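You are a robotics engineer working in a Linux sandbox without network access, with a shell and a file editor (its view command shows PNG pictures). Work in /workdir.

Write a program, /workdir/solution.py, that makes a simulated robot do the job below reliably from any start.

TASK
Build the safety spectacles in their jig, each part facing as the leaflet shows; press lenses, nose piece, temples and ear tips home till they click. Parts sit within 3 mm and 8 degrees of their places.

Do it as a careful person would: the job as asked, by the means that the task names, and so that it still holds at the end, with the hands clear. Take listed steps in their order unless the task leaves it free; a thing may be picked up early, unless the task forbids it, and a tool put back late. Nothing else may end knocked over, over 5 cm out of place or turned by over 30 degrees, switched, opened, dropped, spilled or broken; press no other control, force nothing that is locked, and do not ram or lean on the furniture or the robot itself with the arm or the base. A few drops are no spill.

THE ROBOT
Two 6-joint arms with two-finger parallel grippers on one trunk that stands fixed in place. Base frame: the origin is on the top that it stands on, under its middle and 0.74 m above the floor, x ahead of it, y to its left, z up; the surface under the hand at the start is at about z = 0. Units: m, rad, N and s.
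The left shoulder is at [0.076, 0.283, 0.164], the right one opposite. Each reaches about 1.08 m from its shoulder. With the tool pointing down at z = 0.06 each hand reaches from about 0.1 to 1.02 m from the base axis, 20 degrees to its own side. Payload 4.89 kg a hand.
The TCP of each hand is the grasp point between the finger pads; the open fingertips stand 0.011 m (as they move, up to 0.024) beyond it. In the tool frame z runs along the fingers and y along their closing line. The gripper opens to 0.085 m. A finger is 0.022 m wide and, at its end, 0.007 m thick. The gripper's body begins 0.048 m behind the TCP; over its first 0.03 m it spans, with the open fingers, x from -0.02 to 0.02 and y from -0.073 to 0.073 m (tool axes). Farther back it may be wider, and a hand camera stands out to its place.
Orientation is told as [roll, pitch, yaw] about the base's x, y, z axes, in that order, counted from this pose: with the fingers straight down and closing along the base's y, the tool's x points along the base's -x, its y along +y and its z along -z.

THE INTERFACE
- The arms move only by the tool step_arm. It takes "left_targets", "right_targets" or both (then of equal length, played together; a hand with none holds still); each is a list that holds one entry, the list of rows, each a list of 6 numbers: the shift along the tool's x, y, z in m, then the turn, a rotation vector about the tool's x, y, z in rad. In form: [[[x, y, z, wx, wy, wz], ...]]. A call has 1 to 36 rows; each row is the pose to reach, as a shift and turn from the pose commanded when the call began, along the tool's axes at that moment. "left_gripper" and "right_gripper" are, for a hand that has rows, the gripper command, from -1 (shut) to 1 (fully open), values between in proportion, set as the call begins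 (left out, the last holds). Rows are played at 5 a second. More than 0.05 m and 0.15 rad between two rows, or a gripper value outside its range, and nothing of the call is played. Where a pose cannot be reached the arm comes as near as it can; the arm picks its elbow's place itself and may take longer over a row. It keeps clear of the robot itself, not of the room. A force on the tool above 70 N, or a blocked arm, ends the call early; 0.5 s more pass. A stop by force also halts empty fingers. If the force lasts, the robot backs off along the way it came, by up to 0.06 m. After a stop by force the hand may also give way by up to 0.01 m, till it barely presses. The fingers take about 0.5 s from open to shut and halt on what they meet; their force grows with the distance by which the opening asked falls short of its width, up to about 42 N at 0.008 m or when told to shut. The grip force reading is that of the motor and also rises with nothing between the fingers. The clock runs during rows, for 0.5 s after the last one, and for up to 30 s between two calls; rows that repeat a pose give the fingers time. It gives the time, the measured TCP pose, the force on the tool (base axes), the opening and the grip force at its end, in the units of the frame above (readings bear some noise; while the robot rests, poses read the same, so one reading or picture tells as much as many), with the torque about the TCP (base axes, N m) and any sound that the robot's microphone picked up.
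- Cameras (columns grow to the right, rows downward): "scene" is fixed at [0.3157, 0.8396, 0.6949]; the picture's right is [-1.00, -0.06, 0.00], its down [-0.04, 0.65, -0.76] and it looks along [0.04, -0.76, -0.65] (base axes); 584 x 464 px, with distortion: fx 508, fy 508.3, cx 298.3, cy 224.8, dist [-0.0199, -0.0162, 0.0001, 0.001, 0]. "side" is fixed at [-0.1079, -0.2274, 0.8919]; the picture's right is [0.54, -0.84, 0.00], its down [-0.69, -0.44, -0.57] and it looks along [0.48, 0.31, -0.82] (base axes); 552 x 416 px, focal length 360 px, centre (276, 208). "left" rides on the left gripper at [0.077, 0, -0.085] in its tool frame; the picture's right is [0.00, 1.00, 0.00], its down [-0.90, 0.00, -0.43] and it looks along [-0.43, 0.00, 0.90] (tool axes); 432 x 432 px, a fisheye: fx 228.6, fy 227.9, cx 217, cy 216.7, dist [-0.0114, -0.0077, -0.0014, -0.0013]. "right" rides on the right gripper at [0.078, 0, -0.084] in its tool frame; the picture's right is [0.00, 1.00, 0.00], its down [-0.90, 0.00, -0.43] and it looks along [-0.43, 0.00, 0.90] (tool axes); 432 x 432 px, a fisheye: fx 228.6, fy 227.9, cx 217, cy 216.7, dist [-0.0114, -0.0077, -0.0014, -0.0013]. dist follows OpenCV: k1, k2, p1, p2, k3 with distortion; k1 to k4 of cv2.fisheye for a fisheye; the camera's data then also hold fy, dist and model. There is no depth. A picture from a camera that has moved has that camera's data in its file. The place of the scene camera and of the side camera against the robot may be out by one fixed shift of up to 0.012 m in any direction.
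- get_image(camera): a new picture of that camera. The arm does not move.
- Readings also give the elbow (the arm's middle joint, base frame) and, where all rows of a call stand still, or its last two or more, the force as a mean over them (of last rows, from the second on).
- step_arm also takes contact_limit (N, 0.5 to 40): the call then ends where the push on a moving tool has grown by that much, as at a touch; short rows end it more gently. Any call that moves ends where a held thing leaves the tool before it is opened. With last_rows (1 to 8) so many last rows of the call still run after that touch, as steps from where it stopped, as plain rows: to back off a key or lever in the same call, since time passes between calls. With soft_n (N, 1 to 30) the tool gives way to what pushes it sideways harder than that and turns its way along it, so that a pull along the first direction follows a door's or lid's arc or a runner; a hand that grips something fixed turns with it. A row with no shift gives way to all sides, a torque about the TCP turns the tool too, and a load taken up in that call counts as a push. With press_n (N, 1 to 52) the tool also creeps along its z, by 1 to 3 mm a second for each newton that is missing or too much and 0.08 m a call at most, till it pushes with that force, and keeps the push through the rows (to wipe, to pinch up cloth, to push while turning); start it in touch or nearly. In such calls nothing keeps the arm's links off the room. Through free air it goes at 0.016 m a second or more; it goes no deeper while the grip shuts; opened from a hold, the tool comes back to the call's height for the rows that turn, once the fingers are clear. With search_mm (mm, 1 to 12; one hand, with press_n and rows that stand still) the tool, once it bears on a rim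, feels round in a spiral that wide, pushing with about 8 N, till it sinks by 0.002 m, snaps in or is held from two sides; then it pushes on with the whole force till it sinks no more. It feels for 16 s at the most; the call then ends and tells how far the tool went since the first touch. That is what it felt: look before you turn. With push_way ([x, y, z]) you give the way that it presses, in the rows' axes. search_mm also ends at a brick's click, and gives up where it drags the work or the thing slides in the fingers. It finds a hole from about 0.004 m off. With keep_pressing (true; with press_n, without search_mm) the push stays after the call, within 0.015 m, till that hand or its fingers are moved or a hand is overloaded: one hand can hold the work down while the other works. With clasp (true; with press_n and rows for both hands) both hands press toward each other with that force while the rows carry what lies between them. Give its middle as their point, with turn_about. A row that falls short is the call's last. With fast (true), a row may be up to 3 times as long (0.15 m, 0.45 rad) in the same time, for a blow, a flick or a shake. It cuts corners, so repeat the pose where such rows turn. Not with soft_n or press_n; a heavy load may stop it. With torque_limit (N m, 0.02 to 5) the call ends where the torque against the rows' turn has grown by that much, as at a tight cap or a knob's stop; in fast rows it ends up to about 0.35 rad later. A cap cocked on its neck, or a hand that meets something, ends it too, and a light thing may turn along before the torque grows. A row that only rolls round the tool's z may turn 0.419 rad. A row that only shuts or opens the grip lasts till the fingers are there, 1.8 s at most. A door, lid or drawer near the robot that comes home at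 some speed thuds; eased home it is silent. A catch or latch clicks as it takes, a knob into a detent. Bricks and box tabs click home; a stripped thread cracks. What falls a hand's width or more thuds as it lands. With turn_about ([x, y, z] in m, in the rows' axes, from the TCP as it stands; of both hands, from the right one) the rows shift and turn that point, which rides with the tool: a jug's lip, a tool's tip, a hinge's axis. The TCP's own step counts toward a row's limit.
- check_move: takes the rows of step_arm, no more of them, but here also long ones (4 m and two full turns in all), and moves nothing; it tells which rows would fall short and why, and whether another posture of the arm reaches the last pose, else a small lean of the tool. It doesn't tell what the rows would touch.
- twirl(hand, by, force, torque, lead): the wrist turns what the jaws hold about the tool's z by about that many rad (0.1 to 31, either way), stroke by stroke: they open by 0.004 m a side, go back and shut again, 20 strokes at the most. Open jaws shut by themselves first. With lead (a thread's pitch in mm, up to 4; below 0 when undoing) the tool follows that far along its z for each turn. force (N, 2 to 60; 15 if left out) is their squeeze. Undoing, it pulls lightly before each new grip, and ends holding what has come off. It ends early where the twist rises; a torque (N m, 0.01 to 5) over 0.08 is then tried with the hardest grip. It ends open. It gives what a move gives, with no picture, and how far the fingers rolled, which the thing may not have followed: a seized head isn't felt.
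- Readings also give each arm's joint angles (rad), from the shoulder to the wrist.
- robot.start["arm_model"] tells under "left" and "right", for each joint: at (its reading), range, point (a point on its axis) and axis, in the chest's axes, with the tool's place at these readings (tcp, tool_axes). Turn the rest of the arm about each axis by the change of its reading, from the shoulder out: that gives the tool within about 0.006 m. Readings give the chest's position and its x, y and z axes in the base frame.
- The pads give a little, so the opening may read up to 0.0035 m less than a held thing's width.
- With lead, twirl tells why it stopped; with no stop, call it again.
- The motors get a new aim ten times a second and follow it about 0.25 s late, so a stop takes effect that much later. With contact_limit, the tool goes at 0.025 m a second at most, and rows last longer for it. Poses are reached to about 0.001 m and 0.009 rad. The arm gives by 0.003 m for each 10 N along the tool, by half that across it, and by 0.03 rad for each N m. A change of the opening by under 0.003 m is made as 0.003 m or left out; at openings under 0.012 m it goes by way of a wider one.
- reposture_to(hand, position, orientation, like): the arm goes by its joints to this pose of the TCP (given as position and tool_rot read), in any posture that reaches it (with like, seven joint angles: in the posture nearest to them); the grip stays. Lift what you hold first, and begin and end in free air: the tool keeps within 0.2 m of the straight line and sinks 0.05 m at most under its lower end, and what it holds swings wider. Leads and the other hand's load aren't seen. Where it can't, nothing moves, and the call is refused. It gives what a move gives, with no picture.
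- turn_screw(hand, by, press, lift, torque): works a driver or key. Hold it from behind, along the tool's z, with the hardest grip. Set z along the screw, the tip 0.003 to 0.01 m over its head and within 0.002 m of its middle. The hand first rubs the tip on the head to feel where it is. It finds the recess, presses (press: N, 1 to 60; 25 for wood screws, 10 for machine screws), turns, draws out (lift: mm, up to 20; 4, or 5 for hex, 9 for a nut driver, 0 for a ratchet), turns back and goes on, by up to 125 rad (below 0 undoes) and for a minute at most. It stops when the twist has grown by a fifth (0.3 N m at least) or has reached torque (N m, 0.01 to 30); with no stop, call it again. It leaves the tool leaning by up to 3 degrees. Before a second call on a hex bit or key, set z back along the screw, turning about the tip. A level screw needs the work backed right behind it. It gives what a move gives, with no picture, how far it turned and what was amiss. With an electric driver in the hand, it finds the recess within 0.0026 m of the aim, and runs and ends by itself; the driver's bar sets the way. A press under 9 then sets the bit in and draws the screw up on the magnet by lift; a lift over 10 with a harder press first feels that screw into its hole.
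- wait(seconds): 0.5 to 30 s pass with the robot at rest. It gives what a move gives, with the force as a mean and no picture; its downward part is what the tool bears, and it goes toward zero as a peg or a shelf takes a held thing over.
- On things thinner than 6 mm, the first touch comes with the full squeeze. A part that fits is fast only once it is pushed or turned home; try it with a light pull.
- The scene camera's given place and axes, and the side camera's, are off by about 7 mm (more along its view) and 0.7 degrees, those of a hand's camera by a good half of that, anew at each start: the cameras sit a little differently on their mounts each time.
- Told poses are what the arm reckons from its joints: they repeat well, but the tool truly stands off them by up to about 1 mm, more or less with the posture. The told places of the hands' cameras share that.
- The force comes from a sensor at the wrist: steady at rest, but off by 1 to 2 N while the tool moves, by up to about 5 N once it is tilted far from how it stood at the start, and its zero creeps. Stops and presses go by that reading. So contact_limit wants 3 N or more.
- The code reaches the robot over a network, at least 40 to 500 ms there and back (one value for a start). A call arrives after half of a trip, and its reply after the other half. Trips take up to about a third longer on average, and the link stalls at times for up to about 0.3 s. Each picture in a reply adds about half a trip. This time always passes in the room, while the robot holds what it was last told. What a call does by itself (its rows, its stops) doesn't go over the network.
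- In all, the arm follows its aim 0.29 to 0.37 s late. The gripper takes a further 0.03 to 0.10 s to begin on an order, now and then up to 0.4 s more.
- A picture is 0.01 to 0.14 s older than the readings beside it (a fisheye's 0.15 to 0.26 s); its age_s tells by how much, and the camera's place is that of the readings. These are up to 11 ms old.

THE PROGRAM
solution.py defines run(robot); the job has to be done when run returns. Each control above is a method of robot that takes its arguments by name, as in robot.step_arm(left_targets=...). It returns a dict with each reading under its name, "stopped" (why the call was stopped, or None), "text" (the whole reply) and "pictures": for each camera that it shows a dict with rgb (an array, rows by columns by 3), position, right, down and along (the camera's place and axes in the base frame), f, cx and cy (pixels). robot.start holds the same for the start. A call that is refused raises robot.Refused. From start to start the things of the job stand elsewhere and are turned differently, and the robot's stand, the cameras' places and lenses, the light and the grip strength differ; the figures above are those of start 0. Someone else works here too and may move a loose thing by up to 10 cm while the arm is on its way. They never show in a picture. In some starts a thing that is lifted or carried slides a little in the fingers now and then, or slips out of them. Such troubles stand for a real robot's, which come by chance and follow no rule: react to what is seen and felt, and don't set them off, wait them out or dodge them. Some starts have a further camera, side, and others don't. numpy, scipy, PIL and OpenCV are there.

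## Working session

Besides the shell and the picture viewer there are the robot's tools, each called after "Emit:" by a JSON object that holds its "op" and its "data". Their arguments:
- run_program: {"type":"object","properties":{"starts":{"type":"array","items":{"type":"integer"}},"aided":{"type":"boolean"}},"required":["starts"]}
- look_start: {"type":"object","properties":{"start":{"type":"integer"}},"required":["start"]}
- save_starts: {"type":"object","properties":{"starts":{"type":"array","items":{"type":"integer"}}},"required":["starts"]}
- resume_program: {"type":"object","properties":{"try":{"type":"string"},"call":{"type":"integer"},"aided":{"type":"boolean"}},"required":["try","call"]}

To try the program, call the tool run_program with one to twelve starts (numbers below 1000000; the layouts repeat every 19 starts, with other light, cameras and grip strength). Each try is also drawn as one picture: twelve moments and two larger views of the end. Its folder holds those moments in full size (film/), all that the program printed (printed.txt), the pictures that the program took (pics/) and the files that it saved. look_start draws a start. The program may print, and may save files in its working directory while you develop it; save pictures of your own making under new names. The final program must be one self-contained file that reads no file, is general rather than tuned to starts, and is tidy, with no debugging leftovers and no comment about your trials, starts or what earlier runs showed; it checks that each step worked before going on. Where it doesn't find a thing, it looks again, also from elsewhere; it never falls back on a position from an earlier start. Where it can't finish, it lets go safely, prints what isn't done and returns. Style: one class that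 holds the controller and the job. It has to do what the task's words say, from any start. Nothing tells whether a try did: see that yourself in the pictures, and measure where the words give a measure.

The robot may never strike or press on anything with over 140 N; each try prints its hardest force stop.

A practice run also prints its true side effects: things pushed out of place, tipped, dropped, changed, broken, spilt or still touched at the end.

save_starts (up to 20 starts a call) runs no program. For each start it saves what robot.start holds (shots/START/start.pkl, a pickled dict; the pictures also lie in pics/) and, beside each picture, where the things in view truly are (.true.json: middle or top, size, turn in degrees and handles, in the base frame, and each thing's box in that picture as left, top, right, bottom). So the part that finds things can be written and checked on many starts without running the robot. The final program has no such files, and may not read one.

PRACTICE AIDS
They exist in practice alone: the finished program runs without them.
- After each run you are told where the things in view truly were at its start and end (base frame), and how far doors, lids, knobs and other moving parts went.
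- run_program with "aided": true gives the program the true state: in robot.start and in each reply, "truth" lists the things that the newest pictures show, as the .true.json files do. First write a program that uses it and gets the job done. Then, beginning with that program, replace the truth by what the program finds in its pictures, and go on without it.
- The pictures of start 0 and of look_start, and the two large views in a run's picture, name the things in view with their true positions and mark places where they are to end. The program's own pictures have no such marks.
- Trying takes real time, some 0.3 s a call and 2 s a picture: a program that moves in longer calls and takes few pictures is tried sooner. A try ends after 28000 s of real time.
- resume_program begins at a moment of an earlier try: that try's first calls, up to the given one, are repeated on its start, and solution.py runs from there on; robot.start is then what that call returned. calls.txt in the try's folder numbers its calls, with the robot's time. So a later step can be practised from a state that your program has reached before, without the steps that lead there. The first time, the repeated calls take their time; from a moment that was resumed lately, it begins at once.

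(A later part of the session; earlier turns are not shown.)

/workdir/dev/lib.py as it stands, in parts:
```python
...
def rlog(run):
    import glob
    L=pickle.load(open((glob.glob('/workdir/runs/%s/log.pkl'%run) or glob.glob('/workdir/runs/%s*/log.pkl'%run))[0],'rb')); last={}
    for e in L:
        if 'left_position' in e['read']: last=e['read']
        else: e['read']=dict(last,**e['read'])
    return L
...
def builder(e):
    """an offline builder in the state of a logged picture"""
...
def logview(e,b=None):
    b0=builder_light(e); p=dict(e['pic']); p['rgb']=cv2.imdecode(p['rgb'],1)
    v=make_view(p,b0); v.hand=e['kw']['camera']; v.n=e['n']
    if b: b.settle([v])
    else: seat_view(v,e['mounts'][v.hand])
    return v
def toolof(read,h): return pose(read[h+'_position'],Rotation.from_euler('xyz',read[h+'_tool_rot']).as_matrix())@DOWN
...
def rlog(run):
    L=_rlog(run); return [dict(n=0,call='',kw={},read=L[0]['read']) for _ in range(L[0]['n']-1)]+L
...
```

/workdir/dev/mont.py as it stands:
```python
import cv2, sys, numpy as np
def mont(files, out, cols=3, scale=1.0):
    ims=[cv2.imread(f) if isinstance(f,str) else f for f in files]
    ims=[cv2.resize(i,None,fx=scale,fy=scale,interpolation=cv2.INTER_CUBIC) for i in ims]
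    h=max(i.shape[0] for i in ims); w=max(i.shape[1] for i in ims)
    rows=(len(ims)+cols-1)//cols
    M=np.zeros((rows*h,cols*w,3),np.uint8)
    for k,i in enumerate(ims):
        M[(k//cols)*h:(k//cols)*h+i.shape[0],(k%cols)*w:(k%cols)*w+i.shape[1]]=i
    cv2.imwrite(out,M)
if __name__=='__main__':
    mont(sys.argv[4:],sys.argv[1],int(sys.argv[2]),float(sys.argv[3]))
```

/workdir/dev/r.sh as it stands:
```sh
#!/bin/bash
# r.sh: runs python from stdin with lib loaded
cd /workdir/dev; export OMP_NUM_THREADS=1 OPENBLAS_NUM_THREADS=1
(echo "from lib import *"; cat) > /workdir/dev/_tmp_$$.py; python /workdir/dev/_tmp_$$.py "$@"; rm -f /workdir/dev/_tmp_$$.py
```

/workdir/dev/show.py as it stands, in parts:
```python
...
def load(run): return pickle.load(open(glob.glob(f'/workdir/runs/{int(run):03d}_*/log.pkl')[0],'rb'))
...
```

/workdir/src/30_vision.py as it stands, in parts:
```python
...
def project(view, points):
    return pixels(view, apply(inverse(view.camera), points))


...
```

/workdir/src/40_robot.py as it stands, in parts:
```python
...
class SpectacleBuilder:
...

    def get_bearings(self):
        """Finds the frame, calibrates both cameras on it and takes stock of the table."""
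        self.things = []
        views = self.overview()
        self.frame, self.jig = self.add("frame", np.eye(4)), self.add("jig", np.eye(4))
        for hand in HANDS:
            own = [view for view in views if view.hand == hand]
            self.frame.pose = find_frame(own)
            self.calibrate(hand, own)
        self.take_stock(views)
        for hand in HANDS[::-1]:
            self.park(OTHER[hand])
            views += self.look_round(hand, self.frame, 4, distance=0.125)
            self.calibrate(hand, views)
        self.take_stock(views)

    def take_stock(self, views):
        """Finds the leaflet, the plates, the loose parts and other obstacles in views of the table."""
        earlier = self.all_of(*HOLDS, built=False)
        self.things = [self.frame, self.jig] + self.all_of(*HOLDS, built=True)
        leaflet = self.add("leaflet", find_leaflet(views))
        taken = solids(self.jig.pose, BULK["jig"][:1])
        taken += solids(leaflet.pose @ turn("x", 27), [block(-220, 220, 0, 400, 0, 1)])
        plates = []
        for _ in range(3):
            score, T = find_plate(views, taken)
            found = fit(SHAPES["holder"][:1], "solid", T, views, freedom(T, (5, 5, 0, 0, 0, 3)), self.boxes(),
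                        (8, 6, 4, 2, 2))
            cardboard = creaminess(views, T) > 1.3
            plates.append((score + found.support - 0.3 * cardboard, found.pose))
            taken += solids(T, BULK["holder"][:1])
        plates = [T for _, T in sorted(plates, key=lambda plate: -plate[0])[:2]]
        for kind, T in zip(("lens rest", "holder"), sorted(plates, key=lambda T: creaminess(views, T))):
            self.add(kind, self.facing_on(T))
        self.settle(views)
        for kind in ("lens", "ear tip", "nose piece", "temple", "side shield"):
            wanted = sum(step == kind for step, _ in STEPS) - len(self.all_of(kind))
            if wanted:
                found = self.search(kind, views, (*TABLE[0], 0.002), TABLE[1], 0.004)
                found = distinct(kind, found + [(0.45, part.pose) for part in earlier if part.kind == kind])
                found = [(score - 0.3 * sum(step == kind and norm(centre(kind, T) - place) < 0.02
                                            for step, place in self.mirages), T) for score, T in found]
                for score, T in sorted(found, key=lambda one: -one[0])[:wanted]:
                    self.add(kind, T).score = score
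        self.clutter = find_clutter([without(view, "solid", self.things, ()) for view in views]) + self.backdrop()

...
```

```bash
cd /workdir; sed -n 1,330p src/30_vision.py
```

```text
# ---------------------------------------------------------------- pictures

def ramp(value, zero, one):
    return np.clip((value - zero) / (one - zero), 0, 1).astype(np.float32)


def colour_maps(rgb):
    """How well each pixel fits each colour of the job, with the green mat as the reference."""
    red, green, blue = np.log(cv2.GaussianBlur(rgb, (0, 0), 0.5) + 4).transpose(2, 0, 1)
    mat = (green - red > 0.4) & (green - blue > 0.05) & (green > 3.5)
    level = np.median(green)
    if mat.sum() > 2000:
        level = np.median(green[mat])
        red = red - np.clip(np.median((red - green)[mat]) + 0.68, -0.08, 0.08)
        blue = blue - np.clip(np.median((blue - green)[mat]) + 0.18, -0.08, 0.08)
    redder, greener = red - green - 0.45 * (green - blue), green - (red + blue) / 2
    maps = {"blue": ramp(blue - np.maximum(red, green), 0.12, 0.32),
            "orange": ramp(red - green, 0.15, 0.38) * ramp(redder, -0.15, 0.0),
            "amber": ramp(green - blue, 0.4, 0.8) * ramp(red - green, -0.15, 0.0) * ramp(redder, 0.1, -0.05),
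            "solid": np.maximum(ramp(greener, 0.33, 0.2), ramp(red - green, -0.4, -0.25)),
            "cool": cv2.medianBlur(cv2.GaussianBlur(1.3 * blue - 0.3 * red - green, (0, 0), 0.6), 3),
            "green": cv2.GaussianBlur(greener, (0, 0), 0.6), "light": green - level}
    maps["deep amber"] = maps["amber"] * ramp(green - blue, 0.6, 1.6)
    maps["striped"] = np.minimum(maps["blue"] + maps["orange"], 1)
    # In shadow a thin blue rod is only a dark line, and in glare it is pale.
    line = cv2.morphologyEx(maps["light"], cv2.MORPH_BLACKHAT, np.ones((7, 7), np.uint8))
    pale = ramp(maps["cool"], 0.04, 0.2)
    maps["faint"] = np.maximum(maps["striped"], 0.55 * np.maximum(ramp(line, 0.25, 0.6), pale))
    return {name: image.astype(np.float16) for name, image in maps.items()}


def pixels(view, points):
    """Where points, given in a hand camera's own axes, show in its fisheye picture."""
    radius = np.hypot(points[..., 0], points[..., 1]) + 1e-12
    angle = np.arctan2(radius, points[..., 2])
    a2, k = np.minimum(angle * angle, 1.7), view.dist
    bent = angle * (1 + a2 * (k[0] + a2 * (k[1] + a2 * (k[2] + a2 * k[3]))))
    return points[..., :2] * (bent / radius)[..., None] * view.focal + view.centre


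def sample(image, uv):
    """The image's values at the pixels uv; zero outside it."""
    flat = uv.reshape(-1, 2).astype(np.float32)
    grid = np.concatenate([flat, np.zeros((256 - len(flat) % 256, 2), np.float32)])
    values = cv2.remap(np.asarray(image, np.float32), grid.reshape(-1, 256, 2), None, cv2.INTER_LINEAR)
    return values.reshape(len(grid), -1)[:len(flat)].reshape(uv.shape[:-1] + image.shape[2:])


def outline(view, shape, T, spacing=2.0):
    """Points on the outline of a shape whose pose in the camera's axes is T.

    Gives for each point the two corners it lies between, its share of the way, and the outward
    direction in the picture.
    """
    corners = apply(T, np.concatenate(shape))
    sight = corners.mean(0) / norm(corners.mean(0))
    right = np.cross([0.0, 1.0, 0.0], sight)
    right /= norm(right)
    depth = np.maximum(corners @ sight, 0.35 * norm(corners, axis=1))
    fine = 2.0
    flat = corners @ np.array([right, np.cross(sight, right)]).T / depth[:, None]
    flat = ((flat - flat.min(0)) * view.focal[0] * fine + 8).astype(np.float32)
    filled = np.zeros(flat.max(0).astype(int)[::-1] + 9, np.uint8)
    first, second, count = [], [], 0
    for piece in shape:
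        hull = cv2.convexHull(flat[count:count + len(piece)], returnPoints=False)[:, 0] + count
        cv2.fillConvexPoly(filled, (flat[hull] * 16).astype(np.int32), 1, shift=4)
        first.append(hull)
        second.append(np.roll(hull, -1))
        count += len(piece)
    first, second = np.concatenate(first), np.concatenate(second)
    sides = flat[second] - flat[first]
    lengths = norm(sides, axis=1) + 1e-9
    ends = np.cumsum(lengths)
    at = np.arange(0.5 * spacing * fine, ends[-1] - 1e-3, spacing * fine)
    side = np.searchsorted(ends, at)
    share = (1 - (ends[side] - at) / lengths[side])[:, None]
    first, second = first[side], second[side]
    outward = sides[side][:, ::-1] * [1, -1] / lengths[side, None]
    beyond = np.rint(flat[first] + share * sides[side] + 1.5 * fine * outward).astype(int)
    free = filled[beyond[:, 1], beyond[:, 0]] == 0
    first, second, share = first[free], second[free], share[free]
    way = corners[second] - corners[first]
    points = corners[first] + share * way
    tangent = pixels(view, points + 1e-3 * way) - pixels(view, points)
    return first, second, share, tangent[:, ::-1] * [1, -1] / (norm(tangent, axis=1)[:, None] + 1e-15)


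def find_edges(view, likeness, uv, outward, reach):
    """How far along outward from uv a coloured area ends, in pixels, and how clearly (0 to 1)."""
    steps = np.arange(-reach - 3, reach + 3.01, 0.5)
    line = uv[:, None] + steps[None, :, None] * outward[:, None]
    total = np.cumsum(sample(likeness, line), axis=1)
    middle = np.arange(6, len(steps) - 6)
    drop = (total[:, middle - 1] - total[:, middle - 6] - total[:, middle + 5] + total[:, middle]) / 5
    best = np.argmax(drop * (1 - 0.4 * (steps[middle] / reach) ** 2), axis=1)
    offset, clear = steps[middle][best], drop[np.arange(len(uv)), best]
    near = np.arange(-2.25, 2.3, 0.5)
    for _ in range(2):
        line = uv[:, None] + (offset[:, None] + near)[..., None] * outward[:, None]
        colour = sample(view.rgb, line)
        inner, outer = colour[:, :2].mean(1), colour[:, -2:].mean(1)
        contrast = ((inner - outer) ** 2).sum(1)
        cover = ((colour - outer[:, None]) * (inner - outer)[:, None]).sum(2) / (contrast[:, None] + 1e-6)
        offset = offset + np.clip(0.5 * cover[:, 1:-1].sum(1) - 2.0, -1, 1) * contrast / (contrast + 60)
    seen = sample(view.open, line).min(1) > 0.99
    return offset, np.clip(2.5 * clear - 0.4, 0, 1) * contrast / (contrast + 100) * seen, seen


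def hidden(eye, points, boxes):
    """Which of the points have one of the boxes between them and the eye."""
    behind = np.zeros(len(points), bool)
    if not boxes or not len(points):
        return behind
    poses, half, extent = packed(boxes)
    low, high = np.minimum(points.min(0), eye), np.maximum(points.max(0), eye)
    near = ((poses[:, :3, 3] + extent > low) & (poses[:, :3, 3] - extent < high)).all(1)
    way = (points - eye).T.astype(np.float32)
    short = 1 - 0.002 / norm(way, axis=0)
    for T, size in zip(poses[near], half[near]):
        start, pace = (eye - T[:3, 3]) @ T[:3, :3], 1 / (T[:3, :3].T.astype(np.float32) @ way + 1e-9)
        middle, span = -start.astype(np.float32)[:, None] * pace, size.astype(np.float32)[:, None] * np.abs(pace)
        enter, leave = (middle - span).max(0), (middle + span).min(0)
        behind |= (enter < leave) & (leave > 0) & (enter < short)
    return behind


def freedom(T, spread, about=None):
    """The ways in which the pose T may be off, a column each.

    The spread is three mm and three degrees, along and round the axes of the pose about.
    """
    about = pose(T[:3, 3]) if about is None else about
    axes = about[:3, :3]
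    ways = np.block([[axes, np.cross(axes.T, T[:3, 3] - about[:3, 3]).T], [np.zeros((3, 3)), axes]])
    return ways * np.concatenate([np.array(spread[:3]) * MM, np.radians(spread[3:])])


def edge_terms(view, camera, shape, colour, T, boxes, reach):
    """For each visible point of an outline: how it moves with the thing and with the camera,
    how far off the edge in the picture is, and how clear that edge is."""
    local = inverse(camera) @ T
    facing = local[:3, 2] @ local[:3, 3] / norm(local[:3, 3])
    if colour == "amber" and abs(facing) > 0.75:
        # Seen at a glancing angle, the wall of a lens is pale: only its nearer face shows.
        shape, colour = [np.split(shape[0], 2)[int(facing < 0)] * (0.983, 0.976, 1)], "deep amber"
    corners = np.concatenate(shape)
    first, second, share, outward = outline(view, shape, local)
    points = apply(local, corners[first] + share * (corners[second] - corners[first]))
    uv, placed = pixels(view, points), apply(camera, points)
    offset, weight, seen = find_edges(view, view.maps["faint" if colour == "striped" else colour], uv, outward, reach)
    seen &= ~hidden(camera[:3, 3], placed, boxes)
    slope = np.column_stack([((pixels(view, points + step) - uv) * outward).sum(1) / 1e-5
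                             for step in 1e-5 * np.eye(3)])
    outer = slope @ camera[:3, :3].T
    return np.column_stack([outer, np.cross(placed - T[:3, 3], outer), -slope, -np.cross(points, slope),
                            offset, weight])[seen]


def fit(shape, colour, T, views, ways, boxes=(), reaches=(6, 4, 2, 2), mount_spread=0.0):
    """Moves a shape in the given ways till its outline lies on the colour's edges in all views.

    With mount_spread, the camera's seat on the hand is found as well. The support is the share of
    the visible outline that has an edge under it, and count the number of its points.
    """
    start, moved = T, np.zeros(12)
    ways = np.block([[ways, np.zeros((6, 6))], [np.zeros((6, 6)), np.eye(6) * mount_spread]])
    for reach in reaches:
        mount = twist((ways @ moved)[6:])
        terms = np.concatenate([edge_terms(view, view.camera @ mount, shape, colour, T, boxes, reach)
                                for view in views])
        slopes, offset, clear = terms[:, :12] @ ways, terms[:, 12], terms[:, 13]
        step = np.zeros(12)
        for scale in (0.6, 0.4, 0.25, 0.25, 0.25):
            weight = clear / (1 + ((slopes @ step - offset) / (scale * reach)) ** 2)
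            normal = slopes.T @ (slopes * weight[:, None]) + np.eye(12)
            step = np.linalg.solve(normal, slopes.T @ (weight * offset) - moved)
        moved = moved + step
        T = nudge(start, (ways @ moved)[:6])
    support = (np.minimum(2 * clear, 1) * ramp(np.abs(slopes @ step - offset), 1.5, 0.5)).sum()
    return SimpleNamespace(pose=T, mount=twist((ways @ moved)[6:]), count=len(terms),
                           support=support / max(len(terms), 12))


def project(view, points):
    return pixels(view, apply(inverse(view.camera), points))


def sight_lines(view, uv):
    """The directions, in the camera's own axes, in which the pixels uv look."""
    flat = (uv - view.centre) / view.focal
    bent = norm(flat, axis=-1, keepdims=True) + 1e-12
    angle, k = bent, view.dist
    for _ in range(3):
        angle = bent / (1 + sum(k[n] * angle ** (2 * n + 2) for n in range(4)))
    return np.concatenate([flat / bent * np.sin(angle), np.cos(angle)], axis=-1)


def silhouette(view, shape, T):
    """The pixels that a shape covers."""
    image = np.zeros(view.open.shape, np.uint8)
    local = inverse(view.camera) @ T
    for piece in shape:
        points = apply(local, piece)
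        if np.ptp(piece, axis=0).max() > 0.08:
            points = np.linspace(points[:, None], points[None], 9).reshape(-1, 3)
            points = points[points[:, 2] > 0.3 * norm(points, axis=1)]
            if len(points) < 3:
                continue
        cv2.fillConvexPoly(image, cv2.convexHull(np.rint(pixels(view, points) * 16).astype(np.int32)), 1, shift=4)
    return image


def lattice(low, high, step):
    axes = (np.arange(a, b + 1e-9, step).astype(np.float32) for a, b in zip(low, high))
    return np.stack(np.meshgrid(*axes, indexing="ij", copy=False), -1)


def votes(views, colour, points, boxes=(), radius=0.0005):
    """The mean fit of a colour within a radius of points, over the views that show them, and their number."""
    total = 0
    for view in views:
        width = 1 + int(np.ceil(2 * radius * view.focal[0] / view.camera[2, 3]))
        image = cv2.dilate(view.maps[colour] * view.open, np.ones((width, width), np.uint8))
        vote = sample(np.dstack([image * view.open, view.open]), project(view, points))
        total = total + (vote * ~hidden(view.camera[:3, 3], points, boxes)[:, None] if boxes else vote)
    return total[..., 0] / (total[..., 1] + 1e-6), total[..., 1]


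def match_flat(views, colour, height, patches, yaws, taken=()):
    """The best place on the table for a pattern of (x0, x1, y0, y1 in mm, weight) patches."""
    step = 0.003
    points = lattice((*TABLE[0], height), (*TABLE[1], height), step)[:, :, 0]
    share, count = votes(views, colour, points, radius=0)
    field = ((2 * share - 1) * np.minimum(count, 1)).astype(np.float32)
    for T, half in taken:
        field[(np.abs(apply(inverse(T), points))[..., :2] < half[:2] + 0.004).all(-1)] = -0.3
    size = np.ceil(max(np.hypot(*np.abs(patch[:4]).reshape(2, 2).max(1)) for patch in patches) * MM / step) * step
    around = lattice((-size, -size, 0), (size, size, 0), step)[:, :, 0]
    best = (-np.inf, None)
    for yaw in yaws:
        x, y = np.moveaxis(apply(turn("z", -yaw), around)[..., :2] / MM, -1, 0)
        pattern = np.zeros(x.shape, np.float32)
        for x0, x1, y0, y1, weight in patches:
            pattern[(x0 <= x) & (x <= x1) & (y0 <= y) & (y <= y1)] = weight
        score = cv2.filter2D(field, -1, pattern / np.abs(pattern).sum(), borderType=cv2.BORDER_CONSTANT)
        if score.max() > best[0]:
            best = score.max(), pose(points.reshape(-1, 3)[score.argmax()] * [1, 1, 0]) @ turn("z", yaw)
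    return best


def make_view(picture, balls):
    """A picture with its camera's data; balls fill the robot as it stood."""
    left, _, right = np.linalg.svd(np.array([picture[axis] for axis in ("right", "down", "along")], float).T)
    return SimpleNamespace(
        rgb=picture["rgb"], maps=colour_maps(np.asarray(picture["rgb"], np.float32)), balls=balls,
        told=pose(picture["position"], left @ right),
        focal=np.array([picture["f"], picture["fy"]]), centre=np.array([picture["cx"], picture["cy"]]),
        dist=np.array(picture["dist"]))


def seat_view(view, mount):
    """Gives a view its true place and marks the pixels that the robot leaves open."""
    view.camera = view.told @ mount
    mask = np.zeros(view.rgb.shape[:2], np.uint8)
    cv2.circle(mask, tuple(np.rint(view.centre).astype(int)), int(1.02 * view.focal[0]), 1, -1)
    centres = apply(inverse(view.camera), view.balls[:, :3])
    distance, radius = norm(centres, axis=1), view.balls[:, 3]
    shown = (distance > radius + 0.02) & (centres[:, 2] > 0.2 * distance)
    sizes = 1.1 * view.focal[0] * np.arcsin(radius[shown] / distance[shown]) + 1.5
    for (u, v), size in zip(16 * pixels(view, centres[shown]), 16 * sizes):
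        cv2.circle(mask, (int(u), int(v)), int(size), 0, -1, shift=4)
    view.open = mask.astype(np.float32)
    return view


def in_jig(T):
    """The frame's pose T, laid level at the jig's height."""
    return shift(T[0, 3], T[1, 3], JIG_HEIGHT) @ turn("z", heading(T))


def find_frame(views):
    """The frame's pose: of the places that look like it, that whose outline fits the most views."""
    rims = [(-80, 80, -30, 30, -0.3), (-71, 71, -21, 21, 1), (-55, -11, -14, 14, -0.5), (11, 55, -14, 14, -0.5),
            (-7, 7, -21, 1, -0.5), (-72, -62, -21, 0, -0.5), (62, 72, -21, 0, -0.5)]
    taken, fits = [], []
    for _ in range(3):
        rough = in_jig(match_flat(views, "blue", 0.03, rims, range(-180, 180, 6), taken)[1])
        taken += solids(rough, BULK["frame"][:1])
        fits += [fit(SHAPES["frame"], "blue", T, views, freedom(T, (20, 20, 10, 0, 0, 5)), (), (8, 5, 3))
                 for T in (rough, rough @ turn("z", 180))]
    return in_jig(max(fits, key=lambda found: found.support * found.count).pose)


def find_leaflet(views):
    edge = [(-240, 240, -18, 30, -1), (-210, 210, 0, 30, 1)]
    return match_flat(views, "solid", 0.0, edge, range(-130, -49, 3))[1] @ turn("x", -27)


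def find_plate(views, taken):
    """A score and a pose for a plate with mat all round it; glare may widen it a little."""
    plate = [(-104, 104, -89, 89, -1.5), (-91, 91, -76, 76, 0), (-85, 85, -70, 70, 1)]
    return match_flat(views, "solid", 0.011, plate, range(0, 180, 4), taken)


def cover(view, things, margin):
    """The pixels that things cover, and those up to margin pixels from them."""
    image = np.zeros(view.open.shape, np.uint8)
    for thing in things:
        image |= silhouette(view, SHAPES[thing.kind], thing.pose)
    return grown(image, margin)


def grown(image, margin):
    return cv2.dilate(image, np.ones((2 * margin + 1,) * 2, np.uint8))


def shade_view(view, plates):
    """Adds the colour of the smoked shields: cooler than whatever surface lies behind them, and not bright."""
    cool, green, light = (view.maps[name].astype(np.float32) for name in ("cool", "green", "light"))
    behind = np.zeros(cool.shape, np.uint8)
    for plate in sorted(plates, key=lambda plate: -norm((plate.pose - view.camera)[:3, 3])):
        for piece, surface in zip(SHAPES[plate.kind], SURFACES[plate.kind]):
            behind[silhouette(view, [piece], plate.pose) > 0] = surface
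    excess = np.ones_like(cool)
    for surface, (usual, slope) in enumerate(COOLNESS):
        over, own = cool - usual - slope * light, (behind == surface).astype(np.uint8)
        if (own * view.open).sum() > 1500:
```

```bash
cd /workdir; sed -n 330,520p src/30_vision.py; cd dev; ./r.sh <<'E'
L=rlog('035_start151'); es=[e for e in L if 'pic' in e and (e['n']<=31 or 352<e['n']<=383)]
last=[e for e in L if 'pic' in e and e['n']>66][0]; b=builder(last); ims=[]
c=np.array([.396,-.222,.029])
for e in es:
    v=logview(e,b); uv=project(v,c[None])[0]; u,w=np.rint(uv).astype(int)
    if min(u,w)<25 or max(u,w)>405: continue
    a=v.rgb[w-24:w+24,u-24:u+24,::-1]; m=np.repeat((v.maps['smoke'].astype(np.float32)*v.open*255)[w-24:w+24,u-24:u+24,None],3,2)
    ims.append(cv2.resize(np.vstack([a,m]).astype(np.uint8),None,fx=3,fy=3,interpolation=cv2.INTER_NEAREST))
mont(ims,'../v/a.png',8); print(len(ims))
E
```

```text
        if (own * view.open).sum() > 1500:
            over -= np.clip(np.median(over[own * view.open > 0]), -0.03, 0.03)
        possible = grown(own, 2) | (green > 0.15) * (surface == 0)
        excess = np.where(possible, np.minimum(excess, over), excess)
    smoke = (ramp(excess - 0.3 * np.maximum(green - 0.25, 0), 0.025, 0.06) * ramp(light - excess, 0.45, 0.25)
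             * ramp(grown(cool, 2), 0.5, 0.3))
    closed = cv2.morphologyEx(smoke, cv2.MORPH_CLOSE, cv2.getStructuringElement(cv2.MORPH_ELLIPSE, (21, 21)))
    view.maps["smoke"] = np.where((light > 0.3) & (green < 0.15) & (behind == 0), closed, smoke)


def without(view, colour, explained, blanked):
    """A copy of a view in which explained things have lost a colour and blanked ones don't count."""
    copy = SimpleNamespace(**vars(view))
    copy.maps = view.maps | {colour: view.maps[colour] * (1 - cover(view, explained, 2))}
    copy.open = view.open * (1 - cover(view, blanked, 3))
    return copy


def within(points, boxes, margin):
    inside = np.zeros(len(points), bool)
    for T, half in boxes:
        inside |= (np.abs(apply(inverse(T), points)) < half + margin).all(1)
    return inside


def lumps(views, colour, low, high, step, boxes):
    """The groups of points in space that have a colour in the views and lie outside the boxes."""
    grid = lattice(low, np.add(high, step), step)
    points = grid.reshape(-1, 3)
    rough = votes(views, colour, grid[::3, ::3, ::3] + step, radius=2 * step)[0] > 0.3
    likely = np.flatnonzero(rough[np.ix_(*(np.arange(size) // 3 for size in grid.shape[:3]))])
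    likely = likely[votes(views, colour, points[likely])[0] > 0.3]
    likely = likely[~within(points[likely], boxes, 0.002)]
    share, count = votes(views, colour, points[likely], boxes)
    filled = np.zeros(len(points), bool)
    filled[likely] = share * count > np.maximum(0.65 * count, min(1.4, 0.65 * len(views)))
    labels = ndimage.label(filled.reshape(grid.shape[:3]), np.ones((3, 3, 3)))[0].ravel()[filled]
    points, sizes = points[filled].astype(float), np.bincount(labels, minlength=1)[1:]
    return [points[labels == label] for label in np.argsort(-sizes)[:80] + 1 if sizes[label - 1] * step ** 3 > 1.5e-7]


def patch(view, colour, lump, step, boxes):
    """The pixels of a colour that belong to a lump, and those near it in which it could be seen."""
    uv = np.rint(project(view, lump)).astype(int)
    uv = uv[((uv >= 0) & (uv < view.open.shape[::-1])).all(1)]
    near = np.zeros(view.open.shape, np.uint8)
    near[uv[:, 1], uv[:, 0]] = 1
    distance = norm(lump.mean(0) - view.camera[:3, 3])
    away = cv2.distanceTransform(1 - near, cv2.DIST_L2, 3) * distance / view.focal[0]
    shown = (away < 0.03) & (view.open > 0)
    lines = sight_lines(view, np.argwhere(shown)[:, ::-1]) @ view.camera[:3, :3].T
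    stop = np.minimum(distance, (view.camera[2, 3] - np.percentile(lump[:, 2], 30)) / np.maximum(-lines[:, 2], 0.05))
    shown[shown] = ~hidden(view.camera[:3, 3], view.camera[:3, 3] + lines * stop[:, None], boxes)
    return np.float32(view.maps[colour]) * (away < 1.6 * step) * shown, shown


def grazing_planes(view, area, shown):
    """Planes through the camera that touch a patch of pixels from all sides, as (normal, offset)."""
    labels = ndimage.label(area > 0.5)[0]
    sizes = np.bincount(labels[labels > 0], minlength=1)
    uv = np.argwhere((sizes > 0.15 * sizes.max())[labels])[:, ::-1]
    if len(uv) < 8:
        return np.zeros((0, 4))
    lines = sight_lines(view, uv) @ view.camera[:3, :3].T
    sight, *across = np.linalg.svd(lines.mean(0)[None])[2]
    sight = sight * np.sign(sight @ lines[0])
    angle = np.arange(20) * np.pi / 10
    sides = np.column_stack([np.cos(angle), np.sin(angle)]) @ across
    extent = lines @ sides.T / (lines @ sight)[:, None]
    normals = sides - (extent.max(0) + 0.3 / view.focal[0])[:, None] * sight
    u, v = uv[extent.argmax(0)].T
    normals = normals[cv2.erode(shown.astype(np.uint8), np.ones((5, 5), np.uint8))[v, u] > 0]
    return np.column_stack([normals, normals @ view.camera[:3, 3]])


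def wedge_in(corners, planes, turns):
    """For each rotation, the place at which the corners touch the planes best, and the misfit."""
    normals = planes[:, :3]
    wanted = planes[:, 3] - np.concatenate([(normals @ some @ corners.T).max(2)
                                            for some in np.array_split(turns, len(turns) // 500 + 1)])
    solve = np.linalg.pinv(normals).T
    places = wanted @ solve
    for _ in range(3):
        places += np.clip(wanted - places @ normals.T, -0.0015, 0.0015) @ solve
    return places, np.log1p(((wanted - places @ normals.T) / 0.0015) ** 2).mean(1)


def likely_poses(kind, planes):
    """Distinct poses in which a part fits between grazing planes: resting ones, then any."""
    corners = np.concatenate(SHAPES[kind])
    corners = corners[ConvexHull(corners).vertices]
    random = np.random.default_rng(0)
    resting = np.array([(turn("z", yaw) @ rest)[:3, :3] for rest in RESTS[kind] for yaw in range(0, 360, 5)])
    free = Rotation.random(3000, random_state=random).as_matrix()
    for spread in (0.1, 0.04):
        best = free[np.argsort(wedge_in(corners, planes, free)[1])[:150]]
        free = Rotation.from_rotvec(random.normal(0, spread, (1500, 3))).as_matrix() @ np.repeat(best, 10, 0)
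    found = []
    for turns in (resting, free):
        places, misfit = wedge_in(corners, planes, turns)
        for _ in range(5):
            best = misfit.argmin()
            found.append(pose(places[best], turns[best]))
            misfit[np.einsum("nij,ij->n", turns, turns[best]) > 2.75] = np.inf
    return found


def overlap(shape, T, views, patches):
    """The share that a shape's pixels and a lump's pixels have in common."""
    both = either = 1e-6
    for view, (area, shown) in zip(views, patches):
        covered = area[(silhouette(view, shape, T) > 0) & shown]
        scale = norm(T[:3, 3] - view.camera[:3, 3])
        both += scale * covered.sum()
        either += scale * (len(covered) + area.sum() - covered.sum())
    return both / either


def rest_angle(kind, T):
    """Degrees from the nearest of a part's resting poses, and that pose's index."""
    angles = np.degrees(np.arccos(np.clip([rest[2, :3] @ T[2, :3] for rest in RESTS[kind]], -1, 1)))
    return angles.min(), angles.argmin()


def centre(kind, T):
    corners = np.concatenate(SHAPES[kind])
    return apply(T, (corners.min(0) + corners.max(0)) / 2)


def distinct(kind, found):
    """Scored poses of a part, best first, without those that lie on a better one."""
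    found = sorted(found, key=lambda one: -one[0])
    return [(score, T) for rank, (score, T) in enumerate(found)
            if all(norm(centre(kind, T) - centre(kind, better)) > 0.012 for _, better in found[:rank])]


def through_lump(lump, views, boxes):
    """Poses of a temple that runs through a lump, which may be no more than a stretch of it."""
    axis = np.linalg.svd(lump - lump.mean(0), full_matrices=False)[2][0]
    points = lump.mean(0) + np.arange(-115, 116)[:, None] * MM * axis
    share, count = votes(views, "faint", points, boxes, 0.0015)
    first = np.convolve((2 * share - 1) * np.minimum(count, 1), np.ones(116), "valid").argmax()
    across = np.cross(axis, (0.0, 1e-3, 1.0))
    across /= norm(across)
    return [pose(points[first + end], np.column_stack([across, np.cross(way, across), way])) @ turn("z", roll)
            @ shift(y=-0.0015) for end, way in ((0, axis), (115, -axis)) for roll in (90, -90, 0, 180)]


def recognise(kind, lump, step, views, boxes, stands):
    """The pose of a part that explains a lump best, with a score from 0 to 1.

    Stands are poses in which a fixture could be holding it, each with a bonus to its score.
    """
    shape, colour = SHAPES[kind], COLOURS[kind]
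    rods = through_lump(lump, views, boxes) if kind == "temple" and norm(np.ptp(lump, axis=0)) > 0.025 else []
    lump = np.concatenate([lump] + [apply(T, np.arange(116)[:, None] * MM * (0, 0, 1)) for T in rods[:1]])
    patches = [patch(view, colour, lump, step, boxes) for view in views]
    planes = np.concatenate([grazing_planes(view, *one) for view, one in zip(views, patches)])
    if len(planes) < 16 or np.linalg.svd(planes[:, :3])[1][-1] < 0.3:
        return 0.0, None
    areas = np.array([area.sum() for area, _ in patches])
    best = [views[index] for index in np.argsort(-areas)[:8] if areas[index] > 8]

    def merit(T):
        sunk = ramp(-apply(T, np.concatenate(shape))[:, 2].min(), 0.003, 0.01)
        angle, rest = rest_angle(kind, T)
        return overlap(shape, T, views, patches) + (0.04 if rest else 0.08) * ramp(angle, 20, 5) - 0.3 * sunk

    guesses = [(T, (2, 2, 0.5, 0.5, 0.5, 1), bonus) for T, bonus in stands
               if norm(centre(kind, T) - lump.mean(0)) < 0.03]
    guesses += [(T, (3, 3, 3, 6, 6, 6), 0.0) for T in sorted(likely_poses(kind, planes) + rods, key=merit)[-4:]]
    results = []
    for T, spread, bonus in guesses:
        found = fit(shape, colour, T, best, freedom(T, spread, pose(centre(kind, T))), boxes, (4, 3, 2))
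        results.append((0.6 * merit(found.pose) + 0.4 * found.support + bonus, found.pose))
    return max(results, key=lambda result: result[0])


def stripe(views, T, boxes):
    """How much brighter a temple at T is where its stripe belongs than on the other half of that face."""
    total, count = 0.0, 3.0
    for view in views:
        facing = (view.camera - T)[:3, 3] @ T[:3, 0] / norm((view.camera - T)[:3, 3])
        points = apply(T, MM * np.array([(2.2 * np.sign(facing), y, z) for y in (2.5, -2.5) for z in range(10, 37, 2)]))
        uv = project(view, points)
        seen = (sample(view.open, uv) * ~hidden(view.camera[:3, 3], points, boxes)).reshape(2, -1).min(0) * facing ** 2
        total += seen @ np.subtract(*sample(view.maps["light"], uv).reshape(2, -1))
        count += seen.sum()
    return total / count


14
```

View /workdir/v/a.png

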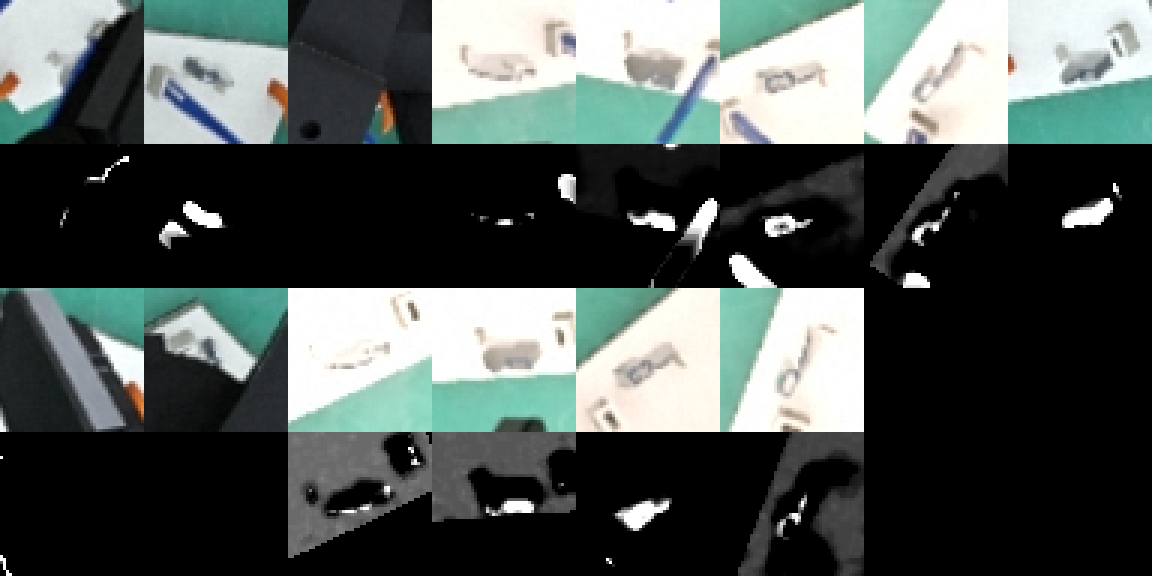

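```bash
cd /workdir/dev; cat dbg.py | cut -c1-200; cd ..; for d in runs/0{2,3}*; do s=${d##*start}; l=$((s%19)); if [ -f $d/log.pkl ] && [[ " 1 9 13 18 " == *" $l "* ]]; then echo "$d L$l: $(grep -m2 stock $d/notes.txt | tail -1 | grep -o 'side [0-9.]*' | tr '\n' ' ') plan: $(grep 'plan side' $d/notes.txt | grep -o 'score [0-9.]*' | tr '\n' ' ')"; fi; done
```

```text
def redo(run,n,kind):
    """state after the examine that ends at or before call n"""
    L=rlog(run); P=[e for e in L[:n] if 'pic' in e and 'examine' in e['where']][-3:]; b=builder(P[-1]); V=[logview(e,b) for e in P]
    v=V[0]; part=min(b.all_of(kind,built=False),key=lambda t:norm(project(v,centre(kind,t.pose)[None])[0]-v.centre))
    feed=[V,[]]; b.look_round=lambda *a,**k:feed.pop(0); b.examine(v.hand,part)
    tr=min([x for x in P[-1]['read']['truth'] if NM.get(x['name'],x['name'])==kind],key=lambda x:norm(x['centre']-centre(kind,part.pose)))
    print(run,[e['n'] for e in P],np.round(centre(kind,part.pose)*1000,1),'rest %.0f %d'%rest_angle(kind,part.pose),'tilt %.0f'%tilt(part.pose),'z-axis',np.round(part.pose[:3,2],2),'score %.2f'%part.s
    return b,part,V
def why(b,part):
    kind=part.kind; goal=b.seat_pose(kind,b.steps_left()[0][1]); start=shift(z=.0012)@part.pose
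    sp=[b.space(h,part,other_at=b.parking(OTHER[h],part)) for h in HANDS]; G=grips(kind)
    tk=roomy(kind,start,G,sp[0].pack); bl=roomy(kind,goal,[g for g in G if g.builds],sp[0].pack)
    print('grips',len(G),'takers',len(tk),sorted({g.group for g in tk}),'\nbuilders',len(bl),sorted({g.group for g in bl}))
    for s in sp:
        print(s.hand,'start ok',sorted({(*g.group,r) for g in tk[::2] for r in (0,180) if b.passable(s,start@g.tool@turn('z',r),wide_enough(kind,start,g,SPARE),APPROACH[kind])}))
        print(s.hand,'end ok',sorted({(*g.group,r) for g in bl[::3] for r in (0,180) if b.passable(s,goal@g.tool@turn('z',r),wide_enough(kind,goal,g,SPARE),.06)}))
    t0=time.time(); p=b.plan(part,goal,list(HANDS)); print('plan',p and (p.hand,p.building,round(180-tilt(part.pose@p.tool)),round(180-tilt(p.end@p.tool)),p.width),'%.1f'%(time.time()-t0)); return p
runs/020_start1 L1: side 0.83 side 0.77  plan: 
runs/023_start1 L1: side 0.82 side 0.78  plan: score 0.90 
runs/023_start9 L9: side 0.82 side 0.60  plan: 
runs/024_start13 L13: side 0.82 side 0.67  plan: score 0.78 score 0.61 
runs/026_start20 L1: side 0.78 side 0.62  plan: score 0.92 score 0.91 
runs/026_start9 L9: side 0.83 side 0.64  plan: 
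runs/027_start13 L13: side 0.83 side 0.78  plan: score 0.93 score 0.98 
runs/027_start18 L18: side 0.79 side 0.46  plan: score 0.95 score 0.87 
runs/028_start1 L1: side 0.81 side 0.60  plan: score 0.93 score 0.93 
runs/028_start13 L13: side 0.83 side 0.79  plan: score 0.95 score 0.98 
runs/028_start9 L9: side 0.85 side 0.64  plan: score 0.90 score 0.82 
runs/031_start1 L1: side 0.79 side 0.58  plan: score 0.94 score 0.95 score 0.95 score 0.97 score 0.91 
runs/031_start18 L18: side 0.74 side 0.49  plan: score 0.95 score 0.90 
runs/032_start123 L9: side 0.88 side 0.62  plan: score 0.93 score 0.78 
runs/032_start127 L13: side 0.84 side 0.77  plan: score 0.91 score 0.95 
runs/032_start132 L18: side 0.73 side 0.63  plan: score 0.94 score 0.84 
runs/035_start134 L1: side 0.87 side 0.52  plan: score 0.95 score 0.90 
runs/035_start142 L9: side 0.89 side 0.59  plan: score 0.90 score 0.79 
runs/035_start151 L18: side 0.76 side 0.45  plan: score 0.96 score 0.77 
runs/036_start142 L9: side 0.92  plan: 
runs/037_start142 L9: side 0.81  plan: 
runs/038_start142 L9: side 0.84  plan: 
runs/039_start142 L9: side 0.93  plan: 
```

```bash
cd /workdir/dev; cat > onholder.py <<'E'
from lib import *
RUNS='024_start13 026_start20 027_start18 028_start1 028_start9 031_start18 032_start123 032_start127 032_start132 035_start134 035_start142 035_start151'.split()
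out=[]
for r in RUNS:
    L=rlog(r); P=[e for e in L if 'pic' in e]
    tr=[x for e in P[:8] for x in e['read'].get('truth') or [] if x['name']=='side shield' and 0.027<x['centre'][2]<0.031 and x['centre'][1]<-.1]
    if not tr: continue
    t=tr[0]; first=[e for e in P if 'get_bearings' in e['where']]; after=P[len(first)]
    def there(e): return any(x['name']=='side shield' and norm(np.subtract(x['centre'],t['centre']))<.002 for x in e['read'].get('truth') or [])
    close=[e for e in P if 'examine' in e['where'] and there(e) and norm((toolof(e['read'],e['kw']['camera'])[:3,3]-t['centre']))<.15 and not any(x['kind']=='side shield' and x['seat'] is None and 0 for x in e['things'])][-3:]
    strip=lambda e:dict(e,read={k:v for k,v in e['read'].items()})
    out.append(dict(run=r,t=t,over=first,after=after,close=close))
    print(r,t['centre'],len(first),[e['n'] for e in close])
pickle.dump(out,open('onholder.pkl','wb'))
E
python onholder.py; ./r.sh <<'E'
D=pickle.load(open('onholder.pkl','rb')); ims=[]
for d in D:
    if not d['close']: continue
    b=builder(d['close'][-1]); c=np.array(d['t']['centre'])
    for e in d['close'][:2]:
        v=logview(e,b); u,w=np.clip(np.rint(project(v,c[None])[0]).astype(int),56,375)
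        a=v.rgb[w-48:w+48,u-56:u+56,::-1]; m=np.repeat((v.maps['smoke'].astype(np.float32)*v.open*255)[w-48:w+48,u-56:u+56,None],3,2)
        ims.append(cv2.resize(np.vstack([a,m]).astype(np.uint8),None,fx=1.5,fy=1.5))
mont(ims,'../v/a.png',8)
E
```

```text
026_start20 [0.398, -0.237, 0.029] 16 [510, 514, 517]
027_start18 [0.396, -0.222, 0.029] 16 [329, 333, 336]
028_start1 [0.398, -0.237, 0.029] 16 [436, 439, 442]
028_start9 [0.216, -0.307, 0.029] 16 [358, 362, 366]
031_start18 [0.396, -0.222, 0.029] 16 [823, 827, 830]
032_start123 [0.216, -0.307, 0.029] 16 [335, 339, 343]
032_start132 [0.396, -0.222, 0.029] 16 [333, 337, 340]
035_start134 [0.398, -0.237, 0.029] 16 [338, 342, 345]
035_start142 [0.216, -0.307, 0.029] 16 [507, 511, 515]
035_start151 [0.396, -0.222, 0.029] 16 [396, 400, 403]
```

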